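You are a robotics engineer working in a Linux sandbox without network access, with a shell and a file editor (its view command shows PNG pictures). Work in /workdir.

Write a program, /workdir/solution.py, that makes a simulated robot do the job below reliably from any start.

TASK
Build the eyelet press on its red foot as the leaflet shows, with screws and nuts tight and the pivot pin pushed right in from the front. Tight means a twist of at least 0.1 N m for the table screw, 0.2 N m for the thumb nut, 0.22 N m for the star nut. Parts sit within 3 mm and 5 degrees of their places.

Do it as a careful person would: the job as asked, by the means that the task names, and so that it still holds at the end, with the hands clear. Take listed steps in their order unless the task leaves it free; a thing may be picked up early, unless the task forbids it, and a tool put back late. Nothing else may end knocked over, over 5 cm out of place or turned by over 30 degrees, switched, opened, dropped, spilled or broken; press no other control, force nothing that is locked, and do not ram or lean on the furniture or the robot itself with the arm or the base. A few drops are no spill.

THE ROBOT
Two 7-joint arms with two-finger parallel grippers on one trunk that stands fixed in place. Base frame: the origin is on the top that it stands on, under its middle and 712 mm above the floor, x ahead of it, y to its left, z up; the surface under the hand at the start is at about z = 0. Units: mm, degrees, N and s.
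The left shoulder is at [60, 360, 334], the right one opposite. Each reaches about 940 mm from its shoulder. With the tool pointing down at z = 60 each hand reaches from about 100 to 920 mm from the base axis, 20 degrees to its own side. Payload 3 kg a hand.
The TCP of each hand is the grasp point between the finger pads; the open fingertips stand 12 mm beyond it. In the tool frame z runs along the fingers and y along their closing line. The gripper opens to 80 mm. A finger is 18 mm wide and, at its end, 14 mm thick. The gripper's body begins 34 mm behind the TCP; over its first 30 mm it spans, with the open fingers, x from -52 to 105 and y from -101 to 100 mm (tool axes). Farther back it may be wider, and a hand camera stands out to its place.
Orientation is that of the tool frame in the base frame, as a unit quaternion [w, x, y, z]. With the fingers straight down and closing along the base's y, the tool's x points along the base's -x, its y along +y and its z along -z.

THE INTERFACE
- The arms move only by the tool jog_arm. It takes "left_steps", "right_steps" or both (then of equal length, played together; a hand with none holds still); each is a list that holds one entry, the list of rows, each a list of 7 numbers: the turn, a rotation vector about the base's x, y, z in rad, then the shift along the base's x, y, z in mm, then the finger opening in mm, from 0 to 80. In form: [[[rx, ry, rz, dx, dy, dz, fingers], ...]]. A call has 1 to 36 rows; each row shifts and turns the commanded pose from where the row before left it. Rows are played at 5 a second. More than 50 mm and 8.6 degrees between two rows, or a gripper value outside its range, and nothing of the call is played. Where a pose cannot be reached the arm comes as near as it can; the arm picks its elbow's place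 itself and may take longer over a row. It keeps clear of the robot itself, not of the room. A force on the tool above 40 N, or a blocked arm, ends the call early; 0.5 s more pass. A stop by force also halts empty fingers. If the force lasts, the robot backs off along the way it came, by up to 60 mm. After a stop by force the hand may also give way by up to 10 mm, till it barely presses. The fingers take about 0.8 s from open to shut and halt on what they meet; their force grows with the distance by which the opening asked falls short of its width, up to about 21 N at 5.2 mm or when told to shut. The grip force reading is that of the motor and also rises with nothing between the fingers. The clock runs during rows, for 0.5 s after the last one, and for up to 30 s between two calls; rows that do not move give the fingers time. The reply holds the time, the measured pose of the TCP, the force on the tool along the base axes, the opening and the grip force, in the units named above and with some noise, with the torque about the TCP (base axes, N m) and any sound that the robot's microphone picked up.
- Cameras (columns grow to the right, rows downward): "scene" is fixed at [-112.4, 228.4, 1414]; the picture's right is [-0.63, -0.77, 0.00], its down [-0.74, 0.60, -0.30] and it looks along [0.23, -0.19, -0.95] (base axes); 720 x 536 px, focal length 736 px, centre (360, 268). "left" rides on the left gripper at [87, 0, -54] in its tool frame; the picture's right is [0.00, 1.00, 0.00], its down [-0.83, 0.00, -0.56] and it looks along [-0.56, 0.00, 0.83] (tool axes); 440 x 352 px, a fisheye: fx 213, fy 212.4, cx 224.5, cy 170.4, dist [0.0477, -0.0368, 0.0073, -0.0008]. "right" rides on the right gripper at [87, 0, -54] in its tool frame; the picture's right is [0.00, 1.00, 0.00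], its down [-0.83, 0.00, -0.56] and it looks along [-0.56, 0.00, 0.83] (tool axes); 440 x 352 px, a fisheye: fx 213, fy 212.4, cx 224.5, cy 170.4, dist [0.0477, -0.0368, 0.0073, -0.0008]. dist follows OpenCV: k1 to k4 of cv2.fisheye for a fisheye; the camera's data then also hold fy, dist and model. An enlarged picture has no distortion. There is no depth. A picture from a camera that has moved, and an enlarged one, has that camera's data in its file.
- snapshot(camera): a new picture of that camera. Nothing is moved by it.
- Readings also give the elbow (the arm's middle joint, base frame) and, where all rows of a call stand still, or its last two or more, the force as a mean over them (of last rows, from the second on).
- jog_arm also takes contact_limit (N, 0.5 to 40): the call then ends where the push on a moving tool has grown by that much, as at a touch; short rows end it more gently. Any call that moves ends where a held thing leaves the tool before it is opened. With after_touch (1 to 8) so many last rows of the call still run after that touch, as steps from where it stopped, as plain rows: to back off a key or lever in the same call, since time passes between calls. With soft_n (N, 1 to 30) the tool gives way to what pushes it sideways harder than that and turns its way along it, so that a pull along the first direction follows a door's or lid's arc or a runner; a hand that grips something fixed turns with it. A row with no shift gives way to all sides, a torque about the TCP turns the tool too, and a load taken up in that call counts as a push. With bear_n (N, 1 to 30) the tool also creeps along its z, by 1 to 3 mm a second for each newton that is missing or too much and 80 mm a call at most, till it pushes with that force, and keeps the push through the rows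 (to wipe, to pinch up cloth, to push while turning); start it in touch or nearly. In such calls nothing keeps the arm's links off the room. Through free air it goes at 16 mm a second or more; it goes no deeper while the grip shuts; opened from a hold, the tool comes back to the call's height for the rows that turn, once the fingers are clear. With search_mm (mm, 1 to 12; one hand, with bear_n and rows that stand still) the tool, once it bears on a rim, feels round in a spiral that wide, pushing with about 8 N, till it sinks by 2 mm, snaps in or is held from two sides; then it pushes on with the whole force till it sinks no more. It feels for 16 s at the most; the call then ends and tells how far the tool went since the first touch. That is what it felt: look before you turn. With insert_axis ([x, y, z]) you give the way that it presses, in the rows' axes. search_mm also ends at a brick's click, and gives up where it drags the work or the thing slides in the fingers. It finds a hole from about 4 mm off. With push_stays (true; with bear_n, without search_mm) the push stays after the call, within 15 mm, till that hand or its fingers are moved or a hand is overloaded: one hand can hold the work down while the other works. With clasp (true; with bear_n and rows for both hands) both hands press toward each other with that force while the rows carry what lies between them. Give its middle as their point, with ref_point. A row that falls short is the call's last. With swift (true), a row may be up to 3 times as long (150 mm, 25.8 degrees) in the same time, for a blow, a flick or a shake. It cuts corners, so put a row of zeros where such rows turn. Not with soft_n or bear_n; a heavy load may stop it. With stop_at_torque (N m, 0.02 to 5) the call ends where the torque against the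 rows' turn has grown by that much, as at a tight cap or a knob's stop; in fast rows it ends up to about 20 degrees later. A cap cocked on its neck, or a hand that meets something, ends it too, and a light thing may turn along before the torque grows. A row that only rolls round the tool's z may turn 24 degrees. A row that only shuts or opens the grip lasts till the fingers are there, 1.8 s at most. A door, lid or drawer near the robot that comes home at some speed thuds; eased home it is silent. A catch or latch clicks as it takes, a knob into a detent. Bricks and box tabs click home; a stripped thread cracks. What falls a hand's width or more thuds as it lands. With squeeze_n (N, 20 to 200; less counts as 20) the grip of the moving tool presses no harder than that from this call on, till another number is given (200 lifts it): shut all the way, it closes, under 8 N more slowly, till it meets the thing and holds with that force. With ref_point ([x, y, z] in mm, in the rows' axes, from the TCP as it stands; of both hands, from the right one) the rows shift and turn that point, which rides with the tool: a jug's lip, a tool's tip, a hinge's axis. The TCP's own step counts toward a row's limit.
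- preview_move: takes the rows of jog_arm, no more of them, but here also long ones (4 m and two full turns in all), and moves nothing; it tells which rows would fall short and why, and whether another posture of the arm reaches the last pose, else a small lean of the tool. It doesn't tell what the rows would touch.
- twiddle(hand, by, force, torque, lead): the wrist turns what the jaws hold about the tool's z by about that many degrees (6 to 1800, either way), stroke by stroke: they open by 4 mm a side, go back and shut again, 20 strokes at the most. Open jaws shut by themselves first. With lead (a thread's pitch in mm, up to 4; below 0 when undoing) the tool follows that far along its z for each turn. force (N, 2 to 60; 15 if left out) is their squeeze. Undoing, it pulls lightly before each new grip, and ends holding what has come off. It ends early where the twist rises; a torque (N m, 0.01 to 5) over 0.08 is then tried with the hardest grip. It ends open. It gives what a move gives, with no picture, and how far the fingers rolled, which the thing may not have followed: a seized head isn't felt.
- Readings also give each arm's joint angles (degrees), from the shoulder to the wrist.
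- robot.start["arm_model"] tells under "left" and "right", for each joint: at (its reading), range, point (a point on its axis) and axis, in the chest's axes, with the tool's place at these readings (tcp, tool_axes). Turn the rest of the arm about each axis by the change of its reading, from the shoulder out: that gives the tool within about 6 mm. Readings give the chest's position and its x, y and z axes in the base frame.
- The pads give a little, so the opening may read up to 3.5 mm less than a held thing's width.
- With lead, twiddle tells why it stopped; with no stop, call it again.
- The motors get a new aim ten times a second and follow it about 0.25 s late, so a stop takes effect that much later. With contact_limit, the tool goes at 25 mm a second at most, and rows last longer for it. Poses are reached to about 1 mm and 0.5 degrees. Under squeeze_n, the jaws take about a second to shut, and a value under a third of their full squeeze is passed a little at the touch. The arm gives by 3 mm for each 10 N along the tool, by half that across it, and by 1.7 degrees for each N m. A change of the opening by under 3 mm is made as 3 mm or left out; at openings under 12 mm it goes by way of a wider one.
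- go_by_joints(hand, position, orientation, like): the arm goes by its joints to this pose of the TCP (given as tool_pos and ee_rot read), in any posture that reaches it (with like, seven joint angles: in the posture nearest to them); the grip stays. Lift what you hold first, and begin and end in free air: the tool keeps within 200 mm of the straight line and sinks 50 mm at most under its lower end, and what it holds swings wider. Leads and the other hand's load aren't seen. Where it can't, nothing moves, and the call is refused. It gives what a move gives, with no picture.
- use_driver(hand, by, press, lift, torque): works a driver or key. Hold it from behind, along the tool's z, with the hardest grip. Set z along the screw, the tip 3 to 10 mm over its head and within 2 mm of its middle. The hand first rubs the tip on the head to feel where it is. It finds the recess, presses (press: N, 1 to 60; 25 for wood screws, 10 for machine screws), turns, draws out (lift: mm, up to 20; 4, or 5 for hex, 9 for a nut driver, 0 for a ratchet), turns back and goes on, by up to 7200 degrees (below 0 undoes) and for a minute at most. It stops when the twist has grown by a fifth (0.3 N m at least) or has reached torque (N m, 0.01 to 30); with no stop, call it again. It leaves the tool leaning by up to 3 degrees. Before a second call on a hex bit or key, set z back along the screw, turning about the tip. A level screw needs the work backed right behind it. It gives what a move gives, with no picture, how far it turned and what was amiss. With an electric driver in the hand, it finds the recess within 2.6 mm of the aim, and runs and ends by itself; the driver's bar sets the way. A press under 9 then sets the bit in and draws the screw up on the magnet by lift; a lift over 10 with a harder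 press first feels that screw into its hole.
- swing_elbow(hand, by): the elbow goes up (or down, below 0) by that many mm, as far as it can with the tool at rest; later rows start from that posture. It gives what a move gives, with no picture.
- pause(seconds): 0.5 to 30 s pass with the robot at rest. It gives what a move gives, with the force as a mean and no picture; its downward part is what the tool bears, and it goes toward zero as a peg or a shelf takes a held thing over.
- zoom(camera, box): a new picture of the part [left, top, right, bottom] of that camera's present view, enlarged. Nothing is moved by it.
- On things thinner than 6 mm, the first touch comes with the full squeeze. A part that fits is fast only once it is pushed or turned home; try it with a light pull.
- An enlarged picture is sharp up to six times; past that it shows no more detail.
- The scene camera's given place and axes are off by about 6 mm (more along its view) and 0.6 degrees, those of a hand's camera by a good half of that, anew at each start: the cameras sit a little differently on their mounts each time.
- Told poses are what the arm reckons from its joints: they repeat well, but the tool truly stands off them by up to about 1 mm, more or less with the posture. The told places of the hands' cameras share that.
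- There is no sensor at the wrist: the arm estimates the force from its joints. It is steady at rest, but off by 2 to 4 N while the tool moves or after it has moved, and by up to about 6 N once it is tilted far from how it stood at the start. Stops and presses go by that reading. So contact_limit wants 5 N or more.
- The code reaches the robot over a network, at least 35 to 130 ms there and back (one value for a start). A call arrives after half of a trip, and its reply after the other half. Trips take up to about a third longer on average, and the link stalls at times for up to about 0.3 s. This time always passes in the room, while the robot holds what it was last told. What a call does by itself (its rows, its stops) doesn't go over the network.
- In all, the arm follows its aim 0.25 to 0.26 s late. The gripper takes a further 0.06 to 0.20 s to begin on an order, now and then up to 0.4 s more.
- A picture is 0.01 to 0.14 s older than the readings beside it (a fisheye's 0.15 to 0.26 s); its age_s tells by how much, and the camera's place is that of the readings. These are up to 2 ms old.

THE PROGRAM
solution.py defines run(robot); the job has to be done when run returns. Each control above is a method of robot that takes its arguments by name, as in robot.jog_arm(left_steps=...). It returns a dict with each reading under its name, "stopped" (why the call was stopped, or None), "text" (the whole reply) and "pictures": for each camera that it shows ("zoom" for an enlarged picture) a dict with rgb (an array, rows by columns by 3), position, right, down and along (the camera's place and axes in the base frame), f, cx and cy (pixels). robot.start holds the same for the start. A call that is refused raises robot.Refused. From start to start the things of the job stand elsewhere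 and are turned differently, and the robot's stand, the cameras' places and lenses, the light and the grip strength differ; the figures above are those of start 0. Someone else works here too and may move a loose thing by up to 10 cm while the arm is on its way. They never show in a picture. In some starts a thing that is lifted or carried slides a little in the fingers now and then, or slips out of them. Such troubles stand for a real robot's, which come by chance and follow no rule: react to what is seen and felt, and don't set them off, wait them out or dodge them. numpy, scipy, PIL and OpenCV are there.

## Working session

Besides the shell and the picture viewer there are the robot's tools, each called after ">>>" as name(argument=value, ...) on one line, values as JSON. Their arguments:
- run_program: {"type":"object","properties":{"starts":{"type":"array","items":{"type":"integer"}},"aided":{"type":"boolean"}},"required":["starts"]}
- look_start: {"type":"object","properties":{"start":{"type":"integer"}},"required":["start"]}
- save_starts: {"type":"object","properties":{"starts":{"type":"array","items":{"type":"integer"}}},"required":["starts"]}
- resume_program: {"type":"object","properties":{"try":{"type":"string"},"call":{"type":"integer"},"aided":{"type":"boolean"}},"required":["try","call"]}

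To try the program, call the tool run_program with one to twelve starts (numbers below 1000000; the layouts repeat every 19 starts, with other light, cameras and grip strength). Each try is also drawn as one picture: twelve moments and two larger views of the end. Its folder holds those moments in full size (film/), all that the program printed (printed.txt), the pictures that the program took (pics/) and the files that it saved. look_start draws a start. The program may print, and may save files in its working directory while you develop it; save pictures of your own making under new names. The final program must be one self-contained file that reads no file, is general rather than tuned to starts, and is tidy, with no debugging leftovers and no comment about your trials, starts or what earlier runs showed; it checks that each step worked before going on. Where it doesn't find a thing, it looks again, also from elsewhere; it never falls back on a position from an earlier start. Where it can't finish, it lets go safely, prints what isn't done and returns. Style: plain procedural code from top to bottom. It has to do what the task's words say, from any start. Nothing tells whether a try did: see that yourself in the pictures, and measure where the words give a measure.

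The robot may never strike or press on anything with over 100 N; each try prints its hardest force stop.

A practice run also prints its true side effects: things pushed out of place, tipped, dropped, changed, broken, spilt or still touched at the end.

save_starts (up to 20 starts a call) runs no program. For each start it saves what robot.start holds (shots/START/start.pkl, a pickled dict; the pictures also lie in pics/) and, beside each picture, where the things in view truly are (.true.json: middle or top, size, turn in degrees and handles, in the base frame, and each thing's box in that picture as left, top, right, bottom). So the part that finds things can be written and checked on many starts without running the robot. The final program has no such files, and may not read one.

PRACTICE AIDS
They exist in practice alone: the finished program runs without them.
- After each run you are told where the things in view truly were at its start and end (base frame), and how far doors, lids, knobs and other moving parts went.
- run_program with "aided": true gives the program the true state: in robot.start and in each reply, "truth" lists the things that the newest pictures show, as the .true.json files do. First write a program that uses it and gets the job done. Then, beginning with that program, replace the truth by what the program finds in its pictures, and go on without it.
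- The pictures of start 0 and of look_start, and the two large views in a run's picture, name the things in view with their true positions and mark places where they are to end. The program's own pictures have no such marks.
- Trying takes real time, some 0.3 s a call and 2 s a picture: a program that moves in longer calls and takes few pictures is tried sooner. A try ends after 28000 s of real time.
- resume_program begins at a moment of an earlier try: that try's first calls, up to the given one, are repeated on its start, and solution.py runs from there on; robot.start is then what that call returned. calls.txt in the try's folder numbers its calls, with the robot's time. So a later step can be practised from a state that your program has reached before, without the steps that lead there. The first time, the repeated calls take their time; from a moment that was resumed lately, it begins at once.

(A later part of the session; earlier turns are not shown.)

```bash
cd /workdir && cat dev/grasp.py
```

```text
ANY_WAY, FOUR_WAYS, TWO_WAYS, CROSSWAYS = range(0, 360, 15), (0, 90, 180, 270), (0, 180), (90, 270)
# The turns about z that leave a thing the same.
SAME = dict(table=TWO_WAYS, tube=FOUR_WAYS, star=range(0, 360, 60),
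            **dict.fromkeys(('screw', 'anvil', 'thumb', 'spring', 'collar', 'ram'), ANY_WAY))
# Where a thing is gripped: x, height of the fingertips, yaws, width, drawback.
GRIPS = dict(table=[(0, 1.5, (0,), 54, 0), (18, 1.5, TWO_WAYS, 54, 9)], screw=[(0, 15, (0,), 11, 0), (0, 17, (0,), 11, 6)],
             anvil=[(0, 21.5, (0,), 20, 0)], thumb=[(0, 6.5, (0,), 25.8, 0)], tube=[(0, 46, (0,), 32, 0)],
             guide=[(0, 1.5, TWO_WAYS, 48, 0), (-8, 1.5, TWO_WAYS, 48, 1), (0, 1.5, CROSSWAYS, 36, 2), (8, 1.5, TWO_WAYS, 48, 4)],
             arm=[(50, 58, (180,), 25.4, 0), (50, 58, (0,), 25.4, 3), (100, 6, TWO_WAYS, 34, 14), (10, 6, TWO_WAYS, 34, 16)],
             spring=[(0, 10, (0,), 22.6, 0), (0, 15, (0,), 22.6, 3)], collar=[(0, 1.2, (0,), 32, 0)], ram=[(0, 80, (0,), 22, 0)],
             star=[(0, 6, (0,), 34, 0), (0, 6, (30,), 38, 3)], pin=[(-13, -10, (0,), 19, 0), (-13, -7.5, (0,), 19, 2)],
             lever=[(-60, -6, (0,), 11.8, 2), (-60, -6, (180,), 11.8, 0), (-36, -6, TWO_WAYS, 11.8, 4),
                    (-100, -6, TWO_WAYS, 17.6, 12), (-2, 1, TWO_WAYS, 11.8, 12)],
             driver=[(-42, -11, TWO_WAYS, 33, 0), (-17, -11, TWO_WAYS, 27, 3), (-65, -11, TWO_WAYS, 34, 6)])
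# Where a thing that has fallen over is pinched: point, closing direction, width.
PINCHES = dict(screw=[((0, 0, 2), LEFT, 5.9)], anvil=[((0, 0, 7), LEFT, 9.8)], spring=[((0, 0, 1), LEFT, 22.6)],
               tube=[((0, 0, 15), LEFT, 32)], ram=[((0, 0, 45), LEFT, 11.8), ((0, 0, 10), LEFT, 11.8)],
               thumb=[((0, 0, 4), LEFT, 25.8)], star=[((0, 0, 4), LEFT, 34), ((0, 0, 4), AHEAD, 38)],
               guide=[*[(point, LEFT, 48) for point in ((0, 0, 3), (16, 0, 4), (-16, 0, 4))],
                      *[((0, y, 4), AHEAD, 36) for y in (21, -21)]],
               lever=[((x, 0, 0), UP, width) for x, width in ((-90, 17.6), (-30, 14), (0, 24))],
               arm=[((x, 0, 10.8), UP, 21.6) for x in (82, 100)], pin=[((0, 22, 0), AHEAD, 8)])
BEFORE_CAMERA = (45, 0, -20)
TILTS = {0: 0, 15: 4, -15: 5, 30: 8, -30: 10, 45: 14, -45: 18, 8: 20, -8: 20}
# Flat things can be slid along the top: x, height and radius of the patch that the fingertips press on.
PATCHES = dict(table=(0, 8, 18), guide=(5, 10, 7), thumb=(0, 16, 8), collar=(0, 8, 11), star=(0, 16, 12))
LOOKING_GAP = 30.


def usable(name, grips):
    """Those of the grips in which the open hand is clear of the thing; the best first."""
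    return sorted((row for row in grips if box_gap(row[1], row[2] + PLAY, model_of(name)['skin']) > 1.5), key=first)


def grips_of(name):
    """Rows of drawback, the tool's pose in the thing's frame, and width; the best first."""
    rows = []
    for x, tips, yaws, width, drawback in GRIPS[kind(name)]:
        for tilt, cost in TILTS.items():
            height = tips + 12 * np.cos(np.radians(tilt)) + 10 * abs(np.sin(np.radians(tilt)))
            poses = [frame((x, 0, height), yaw, tilt) @ FLIP for yaw in (TWO_WAYS if name == 'pin' else yaws)]
            rows += [(drawback + cost, frame(yaw=90 * (name == 'pin')) @ pose, width) for pose in poses]
    return usable(name, rows)


def fallen(pose):
    return pose[2, 2] < .9


def pinches_of(name, pose):
    """Like grips_of, for a thing that lies in this pose."""
    rows, floor = [], points_of({name: pose})[:, 2].min()
    for (point, closing, width), side, (tilt, cost) in product(PINCHES.get(kind(name), ()), (1, -1), TILTS.items()):
        grip, across = pose @ frame(point), side * pose[:3, :3] @ closing
        if abs(across[2]) < .4:
            down = unit(across * across[2] - UP)
            grip[:3, :3] = np.c_[np.cross(across, down), across, down]
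            grip = grip @ frame(tilt=tilt) @ frame((0, 0, -4))
            grip = raised(grip, max(0, floor + 1.2 - hand_heights(grip, width + PLAY)[0]))
            if carry(inv(grip) @ pose, point)[2] < 11.7:
                rows.append((cost, inv(pose) @ grip, width))
    return usable(name, rows)


def equals(name, pose):
    """Rows of a cost and a pose in which the thing is as good as in this one."""
    return [(0, pose @ frame(yaw=yaw)) for yaw in SAME.get(kind(name), (0,))]


def takeable(name, pose, width):
    """Like equals, with the poses into which the closing fingers would rock the lever."""
    rolls = (6, -6, 12, -12) if name == 'lever' and width < 15 else ()
    return equals(name, pose) + [(0, pose @ frame(roll=roll)) for roll in rolls]


def scenes_for(hand, things):
    """For each posture in which the other arm may wait: a cost, that posture, and the surroundings; the best first."""
    around, waits = surroundings(things, np.zeros((0, 4))), rests(OTHER[hand])
    there = np.abs(waits - read(OTHER[hand], 'joint angles')).max(1) < 10
    costs = np.where(there, 0, 8 if hand in state['held'] else 2 * (there.any() | (np.arange(len(waits)) > 0)))
    arms = [robot_balls(OTHER[hand], wait, hand_balls(80), ARM_MARGIN) for wait in waits]
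    return [(costs[index], waits[index], dict(around, others=np.r_[around['others'], arms[index]])) for index in np.argsort(costs)]


def tightness(poses, opening, solids, spare):
    """The cost of how near the hand comes to things, and to the columns, in these poses."""
    gap = spare + min(hand_gap(pose, opening, solids) for pose in poses)
    if gap < 2:
        return np.inf
    near = [pose for pose in poses if ball_gaps(np.r_[pose[:3, 3], 0][None], BERTHS) < 170]
    return (max(0, 11 - gap) / 3) ** 2 + 1.5 * (15 - min([15] + [hand_gap(raised(pose, 100), opening, BERTHS + [0, 0, 100, 0]) for pose in near]))


def ways_out(bend):
    """Rows of a cost, a sidestep and a direction in which the hand may leave from just above a grip; the best first."""
    slants = [-bend[:3, 2], *[unit(np.r_[side, height]) for height in (1.5, .4) for side in disc(2, sides=8)]]
    return [(0, LEVEL, UP), *[(3, LEVEL, slant) for slant in slants], *[(10, frame((*side, 0)), UP) for side in disc(100, sides=8)]]


def way_out(bend, sidestep, direction, opening, load, solids, around):
    """The cost of a way out, and the pose at its end, from which the arm can travel."""
    poses = np.array([frame(direction * way) @ sidestep @ bend for way in range(0, 300, 20)])
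    balls = carry_balls(poses, np.r_[hand_balls(opening), load])
    free = np.minimum(room_gaps(balls, dict(around, floor=100.)), ball_gaps(balls, around['others']) - 20)
    last = np.minimum(free, 24).argmax()
    if free[last] < 16 or last > 0 and room_gaps(balls[int(sidestep is LEVEL):last + 1, -len(load):], around).min() < -3:
        return np.inf, None
    return tightness([(bend + poses[0]) / 2, *poses[:last + 1]], opening, solids, 0) + last / 10, poses[last]


def reach(hand, name, places, grip, width, scenes, moves=(LEVEL,), rise=25., limit=np.inf, spare=0.):
    """The cheapest way to have the gripped thing at one of the places, moved from it by each of the moves."""
    around, best, options, opening = scenes[0][2], dict(cost=limit), [], width + PLAY
    solids = np.r_[np.c_[around['points'], np.zeros(len(around['points']))], STAND]
    solids = solids[np.linalg.norm((solids[:, :3] - places[0][1][:3, 3])[:, :2], axis=1) < 420]
    load = load_balls(name, inv(grip))
    for cost, place in places:
        poses = [place @ move @ grip for move in moves]
        if poses[0][2, 2] < -.55 and abs(poses[0][2, 1]) < .42 and len(inverse(hand, poses[0])):
            blind = np.linalg.norm(solids[:, :3] - carry(poses[0], BEFORE_CAMERA), axis=1).min(initial=99) < 18
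            cost += 57 * abs(poses[0][2, 1]) + 3 * blind
            way = [*poses, *[raised(poses[0], height) for height in np.arange(rise, 5, -15)]]
            cost += tightness([raised(pose, spare / 2) for pose in way], opening, solids, spare)
            cost += 10 * sum(alike(poses[0], pose, 15, angle) for side, pose in state['failed'] if side == hand for angle in (25, 181))
            options.append((cost, place, poses))
    for cost, place, poses in sorted(options, key=first):
        for more, wait, around in scenes:
            if cost + more + .5 > best['cost']:
                break
            least, bend = posture_for(hand, poses, around)[0], raised(poses[0], rise)
            for detour, sidestep, direction in ways_out(bend):
                if cost + more + least + detour > best['cost']:
                    break
                squeeze, top = way_out(bend, sidestep, direction, opening, load, solids, around)
                total, corner = cost + more + detour + squeeze, sidestep @ bend
                if total + least < best['cost']:
                    effort, joints = posture_for(hand, [*np.linspace(top, corner, 3), *poses], around)
                    if total + effort < best['cost']:
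                        best = dict(cost=total + effort, hand=hand, place=place, grip=grip, width=width, bend=bend, top=top,
                                    corners=[] if sidestep is LEVEL else [corner], joints=joints, wait=wait)
    return best if 'hand' in best else None


def lift_for(name, things):
    """How far a thing has to go straight up before it is free of what it stands in."""
    if name in SEATS and SEATS[name][0] in state['placed'] + ['foot']:
        offset = (things[name] - seat_of(name))[:3, 3]
        if np.linalg.norm(offset[:2]) < 10:
            return max(25, SEATS[name][2] + 6 - offset[2])
    return dict(ram=40, tube=18).get(name, 25)


def second_grip(name, own, grips, setting):
    """The plan for the first of the grips that has a setting and that the other hand can take while this one holds on."""
    for drawback, grip, width in grips:
        options = [spin @ grip for _, spin in equals(name, LEVEL)]
        gaps = [(hands_gap(own, (option, width)), option) for option in options if option[:3, 2] @ own[0][:3, 2] < .55]
        gaps = [(min(gap, 6) + 2 * option[:3, 0] @ own[0][:3, 2], option) for gap, option in gaps if gap > 2.5]
        plan = gaps and setting(grip, width, drawback + 8)
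        if plan:
            return dict(plan, then=(max(gaps, key=first)[1], width))
    return None


def plan_move(name, things, goals, moves=(LEVEL,), rise=25., suits=None, limit=90.):
    """The cheapest way to take the thing so that it can be set down at one of the goals, or None.

    A thing that has fallen over may be passed to the other hand on the way.
    """
    scenes, best = {hand: scenes_for(hand, without(things, name)) for hand in HANDS}, None
    usual = [row for row in grips_of(name) if not suits or suits(row[1])]
    pinches = pinches_of(name, things[name]) if fallen(things[name]) else []
    for (drawback, grip, width), hand in product(pinches + usual, HANDS):
        taking = drawback + 2 < limit and reach(hand, name, takeable(name, things[name], width), grip, width, scenes[hand],
                                                rise=lift_for(name, things), limit=limit - drawback)

        def setting(grip, width, extra, hand=OTHER[hand]):
            spent = drawback + taking['cost'] + extra
            plan = spent + 1 < limit and (not suits or suits(grip)) and (
                reach(hand, name, goals, grip, width, scenes[hand], moves, rise, limit - spent) if goals else dict(cost=0, place=None))
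            return plan and dict(taking, total=spent + plan['cost'], goal=plan['place'])
        plan = taking and (setting(grip, width, 0, hand) or pinches and second_grip(name, (grip, width), usual, setting))
        if plan:
            best, limit = plan, plan['total']
    return best


def roominess(outlines, things):
    """For outlines on the top, from 70 down: how much room there is round each, and how well both hands reach it."""
    def away(points):
        return cKDTree(np.asarray(points)[:, :2]).query(outlines)[0].min(1)
    points = thinned(points_of(things), 8)
    ranges = np.array([away([SHOULDER[hand]]) for hand in HANDS])
    wants = [(away(points[points[:, 2] > 70]) - 110) * .5, (away(points_of({'foot': things['foot']})) - 80) * .5,
             (away([[0, 0]]) - 160) * .4, (ranges.min(0) - 280) * .4, (600 - ranges.max(0)) * .1]
    return np.minimum(away(points), 70) + np.minimum(wants, 0).sum(0)


def plan_slide(name, things, limit):
    """The cheapest way to draw a flat thing to where there is more room, with the shut fingertips on it; or None."""
    others = without(things, name)
    (x, height, radius), best, obstacles = PATCHES[name], None, cKDTree(points_of(others))
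    outline = thinned(carry(things[name], model_of(name)['skin']), 5)
    scenes, starts = {hand: scenes_for(hand, others) for hand in HANDS}, [things[name] @ frame((x, 0, 0), yaw) for yaw in ANY_WAY]
    for length in (100, 55) if things[name][2, 3] < 4 and not fallen(things[name]) else ():
        ways = np.linspace(0, length, 5)
        now, *then = roominess([(outline + shift)[:, :2] for shift in [0, *[length * start[:3, 0] for start in starts]]], others)
        places = [((70 - room) / 6, start) for room, start in zip(then, starts)
                  if room > now - 30 and obstacles.query([outline + way * start[:3, 0] for way in ways[1:]])[0].min() > 6]
        for hand, tilt in product(HANDS, (40, 55, 20)) if places else ():
            press = frame((radius, 0, height), tilt=tilt) @ FLIP @ frame((9, 0, -12))
            plan = reach(hand, name, places, press, LOOKING_GAP - PLAY, scenes[hand], [frame((way, 0, 0)) for way in ways], limit=limit)
            if plan:
                best, limit = dict(plan, length=length), plan['cost']
    return best


def free_places(name, things):
    """Rows of a cost and a pose on the top with room round it: upright or, if it has fallen over, also as it lay."""
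    others, last, rows = without(things, name), things[name] if name in things else state['trail'][name][0], []
    spots = np.array([[x, y] for x in range(140, 520, 20) for y in range(-420, 421, 20)], float)
    ways = [(0, UPRIGHT[kind(name)][0][0]), (15, grounded(name, last))][:1 + fallen(last)]
    for (cost, resting), yaw in product(ways, range(0, 360, 45)):
        outline = thinned(carry(frame(yaw=yaw) @ resting, model_of(name)['skin']) * [1, 1, 0], 15)
        room = roominess(spots[:, None] + outline[:, :2], others)
        for _ in range(4):
            best = spots[room.argmax()]
            rows.append((cost + (70 - room.max()) / 6, frame((*best, 0), yaw) @ resting))
            room[np.linalg.norm(spots - best, axis=1) < 90] = -np.inf
    return rows
```

```bash
cd /workdir && cat dev/handle.py
```

```text
BACKED_OFF = frame((0, 0, -90))


def confirm(name, views, spread=(3, .2, .01, 2)):
    """Sets a thing's pose by the views if they bear it out. Gives None if it isn't in sight."""
    if not views:
        return None
    pose, score, sight = settle(name, state['things'][name], views, spread)
    if score > .25 and sight > .1:
        state['things'][name] = pose
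        return True
    return False if sight > .3 else None


def seen_shift(hand, base, point):
    """How the hand's camera sees a standing thing shifted from its noted pose, near a point on it."""
    pose = state['things'][base]
    return settle(base, pose, pictures(hand, point, 50) + regard(hand, base, pose), (1, .1, .01, .3))[0] @ inv(pose)


def go_to_top(plan):
    hand, other = plan['hand'], OTHER[plan['hand']]
    state['tried'] = hand, plan['place'] @ plan['grip']
    if np.abs(plan['wait'] - read(other, 'joint angles')).max() > 10:
        try:
            travel(other, plan['wait'])
        except Trouble:
            park(hand)
            travel(other, plan['wait'])
    travel(hand, plan['joints'])
    state['plans'][hand] = plan
    careful(hand, plan['top'], 2)


def careful(hand, target, rest=0, limit=10):
    """Moves the tool along a straight line on which it should meet nothing."""
    for _ in range(2):
        stopped = glide(hand, target, 5, rest, contact_limit=limit)
        if stopped:
            raise Blocked(f'the {hand} hand was stopped: {stopped}')
        if alike(tool(hand), target, 4, 3):
            return
    raise Blocked(f'the {hand} hand fell short')


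def go_in(plan, bend):
    for pose in [*plan['corners'], bend]:
        careful(plan['hand'], pose, 2)


def go_out(plan):
    for pose in [*plan['corners'], plan['top']]:
        careful(plan['hand'], pose, 2, 15)


def advance(hand, way, distance, limit=7):
    """Moves the tool along a direction till it touches, by that distance at the most."""
    count = int(np.ceil(max(distance, 1) / 2))
    return jog(hand, [[0, 0, 0, *way * distance / count]] * count + [STILL], contact_limit=limit)


def holder(name):
    return next((hand for hand, (held, _) in state['held'].items() if held == name), None)


def fit_hold(hand, views, spread):
    """How the thing sits in the fingers, as the views show it, and the score. The spread's z is the way down."""
    name, hold = state['held'][hand]
    pose = tool(hand)
    plumb = pose @ frame(tilt=np.degrees(np.arctan2(-pose[2, 0], -pose[2, 2])))
    seen, score, sight = settle(name, pose @ hold, views, spread, about=plumb)
    return inv(pose) @ seen, score * (sight > .15)


def see_hold(hand, views, spread=(1, .4, .1, .3, .5, .5)):
    state['held'][hand] = state['held'][hand][0], fit_hold(hand, views, spread)[0]


def slipped_out(hand):
    return hand in state['held'] and abs(read(hand, 'width') - state['width'][hand]) > 5


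def check_hold(hand, more=()):
    """Makes sure that the thing is still held, and sees whether it has slid."""
    name, hold = state['held'][hand]
    if slipped_out(hand):
        raise Trouble(f'the {name} has left the fingers')
    views = regard(hand, name, tool(hand) @ hold) + list(more)
    slid, score = fit_hold(hand, views, (.7, .3, 6, .3, 2.5, .3))
    if not alike(slid, hold, 1.2, 2) and score > fit_hold(hand, views, (.5, .3, .2, .3, .5, .3))[1] + .06:
        log('SLID', name, pp(slid @ inv(hold)))
        state['held'][hand] = name, slid
    return views


def meeting(name, grips):
    """A pose in the air at which both hands can have these grips on the thing, and their postures just before it."""
    around, (left, right), options = surroundings(state['things'], np.zeros((0, 4)), 100.), map(grips.get, HANDS), []
    across, squared = unit((right - left)[:3, 2]), np.eye(4)
    ahead = unit(np.cross(across, .01 * left[:3, 0] - (left + right)[:3, 2]))
    squared[:3, :3] = ahead, across, np.cross(ahead, across)
    for y, tilt, z, x, yaw, roll in product((0, -120, 120), (0, 40, -40, 90, -90), (330, 420, 250), (400, 330, 260), (0, 25, -25), (0, 20, -20)):
        pose = frame((x, y, z), yaw, 0, roll) @ frame(tilt=tilt) @ squared @ frame((left + right)[:3, 3] / -2)
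        ways = {hand: pose @ grip @ np.array([BACKED_OFF, LEVEL]) for hand, grip in grips.items()}
        balls = {hand: np.concatenate(carry_balls(way, np.r_[hand_balls(60), [[0, 0, -200, 70]]])) for hand, way in ways.items()}
        every = np.concatenate([load_balls(name, pose), *balls.values()])
        if min(room_gaps(every, around), ball_gaps(every, STAND)) > 30:
            costs, postures = zip(*[posture_for(hand, ways[hand], dict(around, others=np.r_[around['others'], balls[OTHER[hand]]]))
                                    for hand in HANDS])
            options.append((sum(costs), pose, dict(zip(HANDS, postures))))
            if min(map(first, options)) < len(options) / 6:
                break
    cost, pose, postures = min(options, key=first, default=(np.inf, None, None))
    if cost == np.inf:
        raise Trouble(f'no room to pass the {name} from hand to hand')
    log('meeting', cost, len(options), *postures.values())
    return pose, postures


def hand_over(giver, grip, width):
    """Passes the held thing to the other hand, which takes it with the given grip."""
    taker, name, own = OTHER[giver], state['held'][giver][0], inv(state['held'][giver][1])
    pose, postures = meeting(name, {giver: own, taker: grip})
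    set_fingers(taker, width + PLAY)
    park(taker)
    for hand in (giver, taker):
        travel(hand, postures[hand])
    careful(giver, pose @ own, 2)
    see_hold(giver, check_hold(giver, regard(taker, name, pose)), (1.5, .5, 1.5, 1, 2, 1))
    target = tool(giver) @ state['held'][giver][1] @ grip
    try:
        careful(taker, target @ frame((0, 0, -40)))
        line_up(taker, target @ frame((0, 0, -40)), .5)
        careful(taker, target, 2)
        set_fingers(taker, 0)
        if abs(read(taker, 'width') + 1 - width) > 5:
            raise Trouble(f'the second hand missed the {name}')
    except Trouble:
        set_fingers(taker, width + PLAY)
        careful(taker, target @ BACKED_OFF, 2)
        raise
    state['held'][taker], state['width'][taker] = (name, inv(grip)), float(read(taker, 'width'))
    del state['held'][giver]
    set_fingers(giver, state['width'][giver] + 1 + PLAY)
    careful(giver, tool(giver) @ BACKED_OFF, 2, 15)
    see_hold(taker, check_hold(taker, regard(giver, name, pose)), (1, .5, 1, 1, 2, 1))
    park(giver)


def come_over(name, plan):
    """Takes the hand to just above the thing, looking at it on the way; gives how far it is from where it was noted."""
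    hand, before = plan['hand'], state['things'][name]
    go_to_top(plan)
    views = regard(hand, name, before)
    verdicts = [confirm(name, views)]
    if False not in verdicts:
        go_in(plan, state['things'][name] @ inv(before) @ plan['bend'])
        close = regard(hand, name, state['things'][name])
        verdicts.append(confirm(name, close))
    if False in verdicts or True not in verdicts:
        forget(name)
        raise Trouble(f'the {name} is not where it was')
    if name in LYING:
        confirm(name, views + close, (1.5, 2, 1, 1))
    shift = state['things'][name] @ inv(before)
    line_up(hand, shift @ plan['bend'], .6)
    return shift


def take(name, plan):
    """Picks the thing up and lifts it to where the arm can travel."""
    hand = plan['hand']
    set_fingers(hand, plan['width'] + PLAY)
    shift = come_over(name, plan)
    target = shift @ plan['place'] @ plan['grip']
    advance(hand, -UP, tool(hand)[2, 3] - target[2, 3])
    if not alike(tool(hand), target, 2.5, 2):
        raise Trouble(f'the fingers met something at the {name}')
    set_fingers(hand, 0)
    if abs(read(hand, 'width') + 1 - plan['width']) > 3.5:
        set_fingers(hand, plan['width'] + PLAY)
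        raise Trouble(f'the fingers missed the {name}')
    off = inv(tool(hand)) @ target
    state['held'][hand] = name, frame(off[:3, 3] * [1, 0, 1], tilt=np.degrees(off[0, 2])) @ inv(plan['grip'])
    state['width'][hand] = float(read(hand, 'width'))
    state['homes'].setdefault(name, state['things'][name])
    forget(name)
    see_hold(hand, regard(hand, name, all_things()[name]))
    careful(hand, shift @ plan['bend'], limit=25)
    go_out(plan)
    if 'then' in plan:
        hand_over(hand, *plan['then'])


def bring(hand, goals, moves=(LEVEL,), rise=25.):
    """Carries the held thing to the given height over one of the goals; gives the plan."""
    name, hold = state['held'][hand]
    plan = reach(hand, name, goals, inv(hold), state['width'][hand], scenes_for(hand, state['things']), moves, rise, spare=2)
    if not plan:
        raise NoWay(f'no way to set the {name} down as it is held')
    go_to_top(plan)
    check_hold(hand)
    go_in(plan, plan['bend'] @ hold @ inv(state['held'][hand][1]))
    return plan


def let_go(hand):
    name, hold = state['held'].pop(hand)
    state['things'][name] = tool(hand) @ hold
    set_fingers(hand, min(80., state['width'][hand] + 1 + PLAY))


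def withdraw(plan, name):
    """Takes the open hand away and gives its pictures of the thing from the way."""
    hand = plan['hand']
    careful(hand, raised(tool(hand), plan['bend'][2, 3] - tool(hand)[2, 3]), 2, 15)
    views = regard(hand, name, state['things'][name])
    go_out(plan)
    return views + regard(hand, name, state['things'][name])


def set_down(hand, goals):
    """Stands the held thing on the top, at one of the goals."""
    plan, name = bring(hand, goals), state['held'][hand][0]
    advance(hand, -UP, (tool(hand) @ state['held'][hand][1] - plan['place'])[2, 3] + 3, 6)
    let_go(hand)
    state['things'][name][2, 3] = plan['place'][2, 3]
    if confirm(name, withdraw(plan, name)) is False:
        forget(name)
        raise Trouble(f'the {name} did not stay where it was put')


def slide(name, plan):
    """Draws a flat thing along the top, with the shut fingertips pressing on it."""
    hand, way = plan['hand'], plan['place'][:3, 0]
    set_fingers(hand, LOOKING_GAP)
    target = come_over(name, plan) @ plan['place'] @ plan['grip']
    set_fingers(hand, 0)
    advance(hand, -UP, (tool(hand) - target)[2, 3] + 1, 6)
    if not alike(tool(hand), target, 3.5, 2):
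        raise Blocked(f'the fingertips did not get onto the {name}')
    start, pressing = tool(hand), dict(bear_n=8, insert_axis=[0, 0, -1])
    jog(hand, [STILL] * 4, **pressing)
    jog(hand, [[0, 0, 0, *way * plan['length'] / 25]] * 25, **pressing)
    state['things'][name] = frame((tool(hand) - start)[:3, 3] * [1, 1, 0]) @ state['things'][name]
    careful(hand, raised(tool(hand), 30), 2, 20)
    there = confirm(name, regard(hand, name, state['things'][name]), (8, .2, .01, 15))
    careful(hand, plan['bend'], limit=15)
    go_out(plan)
    if not there:
        forget(name)
        raise Trouble(f'the {name} did not slide along')


def in_holder(name):
    """Whether the part still sits in its own holder in the tray."""
    return name in TRAY_PLACES and name not in state['trail']


def plan_aside(name, things, limit, serves=bool):
    """A way to lift the thing to a free place that serves or, if that is much easier, to slide it; or None."""
    goals, lifting = [] if in_holder(name) else free_places(name, things), None
    for _ in range(5):
        plan = goals and plan_move(name, things, goals, limit=limit)
        if not plan or serves({**things, name: plan['goal']}):
            lifting = plan
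            break
        goals = [row for row in goals if not any(alike(row[1], pose, 1, 1) for _, pose in equals(name, plan['goal']))]
    return name in PATCHES and plan_slide(name, things, plan['total'] - 15 if plan else limit) or lifting


def set_aside(name, limit, serves=bool):
    """Gets the thing to where there is more room, if that can be done within the limit of cost."""
    plan = plan_aside(name, state['things'], limit, serves)
    if plan and 'length' in plan:
        slide(name, plan)
    elif plan:
        take(name, plan)
        set_down(plan['hand'], [(0, plan['goal']), *[(cost + 30, place) for cost, place in free_places(name, state['things'])]])
    return bool(plan)


def make_room(name, goals, limit, serves):
    """Sets aside a part that keeps the hands from this thing or from its goal, if there is one."""
    things = state['things']
    own = cKDTree(np.concatenate([points_of({name: pose}) for _, pose in [(0, things[name]), *goals[:1]]]))
    near = {other: own.query(points_of({other: pose}))[0].min() for other, pose in without(things, name, *state['placed']).items()
            if other in SEATS and not in_holder(other)}
    for count in (1, 2):
        for one, *more in combinations(sorted((other for other in near if near[other] < 120), key=near.get)[:4], count):
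            def freed(layout):
                return serves(without(layout, *more))
            if freed(without(things, one)) and set_aside(one, limit, freed):
                return True
    return False


def fetch(name, goals, moves=(LEVEL,), rise=25., suits=None):
    """Takes the thing so that it can be set down at one of the goals; gives the hand. Easy ways come first."""
    if name not in state['things']:
        raise Trouble(f'the {name} is not to be found')
    for limit in (36, 55, 90):
        def plan_for(things):
            return plan_move(name, things, goals, moves, rise, suits, limit)

        def any_plan_for(things):
            return plan_for(things) or plan_aside(name, things, limit, plan_for)
        for _ in range(4):
            plan = plan_for(state['things'])
            if plan:
                take(name, plan)
                return holder(name)
            if not (set_aside(name, limit, plan_for) or limit > 36 and make_room(name, goals, limit, any_plan_for)):
                break
    raise Trouble(f'no way to take the {name}')
```

```bash
cd /workdir && cat dev/job.py
```

```text
# For each thread: its pitch, the degrees that a stroke may have, the height of the fingertips, and that of the part when it is down.
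THREADS = dict(screw=(1., (240, 120, 70), 29, 10), thumb=(1., (70, 45), 40.5, 30), star=(1.25, (120, 70), 118, 110))
# For each nut: the degrees of a last stroke, and the twist (N m) that shows that it is down and takes the fingers' whole grip.
NUTS = dict(thumb=(40, .15), star=(60, .3))
NUT_TWIST = .55
# Parts that are let go this far above their seats.
RELEASE = dict(tube=16, thumb=6, star=7.8)
# How far before their seats parts may meet a second rim that has to be felt round.
RIMS = dict(tube=[81.7], arm=[21.7], ram=[53.5])
# Parts that sit loose in their seats till another one is in.
SECURED_BY = dict(table='screw2', spring='ram', lever='pin')
# How far the things that others sit on may seem off their noted poses: sideways, in height, in tilt and in yaw.
GIVE = dict(foot=(1, .1, .01, .3), arm=(1, 1, .8, .8))
# Moves from the seat that the hand needs room for.
MOVES = dict(tube=[frame((0, 0, 13))], thumb=[frame((0, 0, 4.5))], star=[frame((0, 0, 3))], pin=[frame((0, -41, 0)), LEVEL])


def aim(hand, name, turn, way):
    """Lines the held part up just before its seat; gives the tool's pose with the part seated."""
    base, _, entry = SEATS[name]
    for _ in range(3):
        views = pictures(hand, seat_of(name)[:3, 3] - way * entry, 50) + check_hold(hand)
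        see_hold(hand, views, (.7, .3, .1, .3, .3, .3))
        seen = settle(base, state['things'][base], views + regard(hand, base, state['things'][base]), GIVE[base])[0]
        target = seen @ SEATS[name][1] @ turn @ inv(state['held'][hand][1])
        ready = frame(-way * (entry + 4)) @ target
        done = alike(tool(hand), ready, 2.5, 1)
        line_up(hand, ready)
        if done:
            break
    return target


def wiggle(hand, way, radius):
    """Presses the held part along the way while it circles and turns to and fro a little."""
    angles = np.arange(12) * np.pi / 5
    path = radius * np.c_[np.outer(.013 * np.sin(2 * angles), way), spin(unit(np.cross(way, (1, 2, 3))), way, angles)]
    jog(hand, [STILL] * 3 + list(np.diff([STILL, *path, STILL], axis=0)), bear_n=10, insert_axis=way.tolist())


def push_home(hand, name, target, way):
    """Moves the part along the way till the tool is at the target; on a rim it feels for the opening. Tells if it got there."""
    def left():
        return (target - tool(hand))[:3, 3] @ way
    release, rims, radii = RELEASE.get(name, 0), [SEATS[name][2], *RIMS.get(name, [])], [2., 1.4, .7]
    while True:
        advance(hand, way, max(0, left() - release + (0 if name == 'tube' else 3)))
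        if left() < release + 2 or not radii or slipped_out(hand):
            return left() < release + 2 and not slipped_out(hand)
        log('   stuck, left %.1f' % left())
        met = [rim for rim in rims if -2.5 < left() - rim < 3.5]
        if met:
            rims.remove(met[0])
            jog(hand, [STILL] * 5, bear_n=10, search_mm=4, insert_axis=way.tolist())
        else:
            wiggle(hand, way, radii.pop())
        log('   pushed, left %.1f' % left())


def stroke(hand, start, degrees, opening, **options):
    """Grips, turns (slowly, if up to a torque), opens and goes back. Gives the degrees turned, and the twist shut and open."""
    count = int(np.ceil(degrees / (5 if options else 20)))
    jog(hand, [[*STILL, 0]])
    jog(hand, [[0, 0, -np.radians(degrees) / count, 0, 0, 0]] * count + [STILL] * 2, **options)
    turned, twist = (yaw_of(start @ FLIP) - yaw_of(tool(hand) @ FLIP) + 60) % 360 - 60, read(hand, 'ft_torque')[2]
    width = read(hand, 'width')
    jog(hand, [[*STILL, opening], STILL, STILL])
    idle, count = read(hand, 'ft_torque')[2], int(np.ceil(max(turned, 1) / 20))
    log('   stroke %.0f %.2f %.2f' % (turned, twist, idle), width)
    jog(hand, [[0, 0, np.radians(turned) / count, 0, 0, 0]] * count + [STILL])
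    return turned, twist, idle


def height_over(hand, name, seat, guess):
    """How far above its seat the camera sees a part, or the guess if it doesn't see it well."""
    pose = raised(seat, guess)
    pose, score, _ = settle(name, pose, regard(hand, name, pose), (.5, .5, 3, .01, .01, 30 * (name == 'star') + .01), about=pose)
    return (pose - seat)[2, 3] if score > .25 else guess


def come_to_turn(name, seat):
    """Takes a hand down round a screw or nut, to where its strokes begin; gives the plan and the seat as that hand sees it."""
    _, strokes, tips, down = THREADS[kind(name)]
    grip, width = frame((0, 0, tips + 12 - down)) @ FLIP, GRIPS[kind(name)][-1][3]
    places = [(0, seat @ frame(yaw=yaw)) for yaw in range(0, 360, 5)]

    def plan_for(things, limit=45.):
        best = None
        for (more, degrees), hand in product(zip((0, 10, 20), strokes), HANDS):
            moves = [frame(yaw=-turn) for turn in np.linspace(0, degrees, 2 + degrees // 20)]
            plan = reach(hand, name, places, grip, width - 3, scenes_for(hand, without(things, name)), moves, limit=limit - more)
            if plan:
                best, limit = dict(plan, degrees=degrees), plan['cost'] + more
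        return best
    plan = plan_for(state['things'])
    for _ in range(2):
        plan = plan or make_room(name, [], 55, plan_for) and plan_for(state['things'])
    plan = plan or plan_for(state['things'], np.inf)
    if not plan:
        raise Trouble(f'no way to turn the {name}')
    log(short(plan), plan['degrees'])
    hand = plan['hand']
    set_fingers(hand, plan['width'] + PLAY)
    go_to_top(plan)
    go_in(plan, plan['bend'])
    shift = seen_shift(hand, 'foot', seat[:3, 3])
    start = shift @ plan['place'] @ grip
    line_up(hand, raised(start, 18), .4)
    if advance(hand, -UP, 18 if name in NUTS else 22, 6):
        start = raised(start, (tool(hand) - start)[2, 3] + 1.5)
    if abs(start[2, 3] - tips - 12) > 3.5:
        raise Trouble(f'the fingers met something at the {name}')
    return dict(plan, start=start), shift @ seat


def run_down(name):
    """Turns a screw or nut down its thread with the fingers, stroke by stroke; a nut till it is tight."""
    pitch, _, _, down = THREADS[kind(name)]
    home = raised(seat_of(name), down - SEATS[name][1][2, 3])
    plan, seat = come_to_turn(name, home)
    hand, twists, idles, done = plan['hand'], [], [], False
    due = seen = (state['things'][name] - home)[2, 3]
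    while not done and due > -3:
        start = raised(plan['start'], 0 if name in NUTS else max(0, min(due, seen) - 2))
        line_up(hand, start, .6)
        if name in NUTS and min(due, seen) < .8:
            turned, twist, idle = stroke(hand, start, NUTS[name][0], plan['width'] + PLAY, stop_at_torque=NUT_TWIST)
        else:
            turned, twist, idle = stroke(hand, start, plan['degrees'], plan['width'] + PLAY)
        twists, idles = twists + [twist], idles + [idle]
        due, seen = np.array([due, seen]) - pitch * max(turned, 15) / 360
        if len(twists) % 4 == 0 or due < 0:
            seen = height_over(hand, name, seat, max(seen, 0))
        log('   height %.1f %.1f' % (due, seen))
        tight = due < 0 and np.mean(twists[-4:]) - np.median(idles[-10:]) > NUTS[name][1] if name in NUTS else due < -1
        done = tight and seen < 1.2
        state['things'][name] = raised(home, 0 if done else max(due, seen, 0))
    withdraw(plan, name)
    if not done:
        raise Trouble(f'the {name} did not go down its thread')


def rests_at(name):
    """The pose of a part that has just been put in."""
    return raised(seat_of(name), RELEASE[name] if name in NUTS else 0)


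def seen_at(name, place, views):
    pose, score, sight = settle(name, place, views, (1.5, 2, 2, 2))
    return sight > .1 and score > (.15 if name == 'spring' else .25) and alike(pose, place, 6, 6)


def check_seat(name, views):
    """Notes the part as built in if these views, or closer ones, show it in its place."""
    place = state['things'][name]
    if not (views and seen_at(name, place, views)):
        views = close_views(name, place)
        if not seen_at(name, place, views):
            forget(name)
            raise Trouble(f'the {name} is not in its seat')
    state['placed'].append(name)


def mount(name):
    """Fetches a part and puts it in its seat."""
    for _, place in equals(name, rests_at(name)):
        if name in state['things'] and alike(state['things'][name], place, 2.5, 9):
            state['things'][name] = place
            return check_seat(name, [])
    entry, moves = SEATS[name][2], MOVES.get(name, [LEVEL])
    way = seat_of(name)[:3, 1] if name == 'pin' else -UP
    rise, goals = 25 if name == 'pin' else max(25, entry + 6) - moves[0][2, 3], equals(name, seat_of(name))
    hand = holder(name) or fetch(name, goals, moves, rise, upright if name in NUTS else None)
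    mark('held ' + name)
    plan = bring(hand, goals, moves, rise)
    careful(hand, frame(-way * (entry + 5)) @ plan['place'] @ inv(state['held'][hand][1]), 2)
    turn = inv(seat_of(name)) @ plan['place']
    target = aim(hand, name, turn, way)
    if not push_home(hand, name, target, way):
        glide(hand, frame(-way * (entry + 5 + (tool(hand) - target)[:3, 3] @ way)) @ tool(hand), 5, contact_limit=25)
        raise Trouble(f'the {name} did not go home')
    if name == 'pin':
        advance(hand, way, 5, 16)
    log('left', (target - tool(hand))[:3, 3] @ way)
    let_go(hand)
    state['things'][name] = rests_at(name) @ turn
    check_seat(name, withdraw(plan, name))


def clear_ground(name):
    """Moves the parts away that would be hard to take once this one is built in."""
    later = list(SEATS)[list(SEATS).index(name) + 1:]
    for other in later:
        future = {**state['things'], name: seat_of(name)}
        if other in future and not in_holder(other):
            near = cKDTree(points_of({name: future[name]})[:, :2]).query(future[other][:2, 3])[0] < 150
            if near and not plan_aside(other, future, 30):
                set_aside(other, 55)


STEPS = [(take_stock, 'parts'), (mount, 'table'), (mount, 'screw1'), (mount, 'screw2'), (run_down, 'screw2'), (run_down, 'screw1'),
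         (drive, 'screw1'), (drive, 'screw2'), (put_back, 'driver'), (mount, 'anvil'), (mount, 'guide'),
         (mount, 'thumb'), (run_down, 'thumb'), (mount, 'tube'), (clear_ground, 'arm'), (mount, 'arm'), (mount, 'spring'), (mount, 'collar'),
         (mount, 'ram'), (mount, 'star'), (run_down, 'star'), (mount, 'lever'), (mount, 'pin')]


def back_off(hand):
    """Takes the hand back into free air the way it came, and notes if a thing has slipped out of it."""
    plan = state['plans'].pop(hand, None)
    if slipped_out(hand):
        name, hold = state['held'].pop(hand)
        state['trail'][name].insert(0, frame(ball_of(name, tool(hand) @ hold)[:3] * [1, 1, 0]) @ grounded(name, LEVEL))
        state['tried'] = None
        for part, securing in SECURED_BY.items():
            if part in state['placed'] and securing not in state['placed']:
                state['placed'].remove(part)
                state['done'].remove(STEPS.index((mount, part)))
    if plan:
        if tool(hand)[2, 3] < plan['bend'][2, 3]:
            glide(hand, raised(tool(hand), (plan['bend'] - tool(hand))[2, 3]), 5, contact_limit=20)
        for pose in [*plan['corners'], plan['top']]:
            if pose[2, 3] > tool(hand)[2, 3] - 10:
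                glide(hand, frame((pose - tool(hand))[:3, 3]) @ tool(hand), 5, 2, contact_limit=20)
    if hand not in state['held']:
        set_fingers(hand, max(state['opening'][hand], LOOKING_GAP))


def empty_hands():
    for hand, (name, _) in list(state['held'].items()):
        if name == 'driver':
            put_back(name)
        else:
            set_down(hand, free_places(name, state['things']))


def recover(trouble, tries):
    """After a step that went wrong: hands clear, a thing that is still held put down if need be, and a new look round."""
    for hand in HANDS:
        back_off(hand)
    if isinstance(trouble, Blocked) and state['tried']:
        state['failed'].append(state['tried'])
    state['tried'] = None
    if tries % 2 == 0 or isinstance(trouble, NoWay):
        empty_hands()
    if state['done'] and not state['held']:
        refresh()


def steps_left():
    return [index for index in range(len(STEPS)) if index not in state['done']]


def work():
    """Takes the steps in their order; one that goes wrong is tried again, but not for ever."""
    tries, trouble, index = [0] * len(STEPS), None, 0
    while steps_left() and max(tries) < 9:
        try:
            if trouble:
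                recover(trouble, tries[index])
            trouble, index = None, steps_left()[0]
            action, name = STEPS[index]
            action(name)
            state['done'].add(index)
            mark(action.__name__ + ' ' + name)
        except (Trouble, state['robot'].Refused) as caught:
            trouble = caught
            tries[index] += 1
            print(f'{STEPS[index][1]}: {trouble}')
            log('TROUBLE', STEPS[index][0].__name__, STEPS[index][1], trouble)
            mark('trouble')


def run(robot):
    begin(robot)
    work()
    for action, *hand in [(back_off, 'left'), (back_off, 'right'), (empty_hands,), (park, 'left'), (park, 'right')]:
        try:
            action(*hand)
        except (Trouble, robot.Refused) as trouble:
            print(f'while clearing up: {trouble}')
    for index in steps_left():
        print('not done:', STEPS[index][0].__name__.replace('_', ' '), STEPS[index][1])
```

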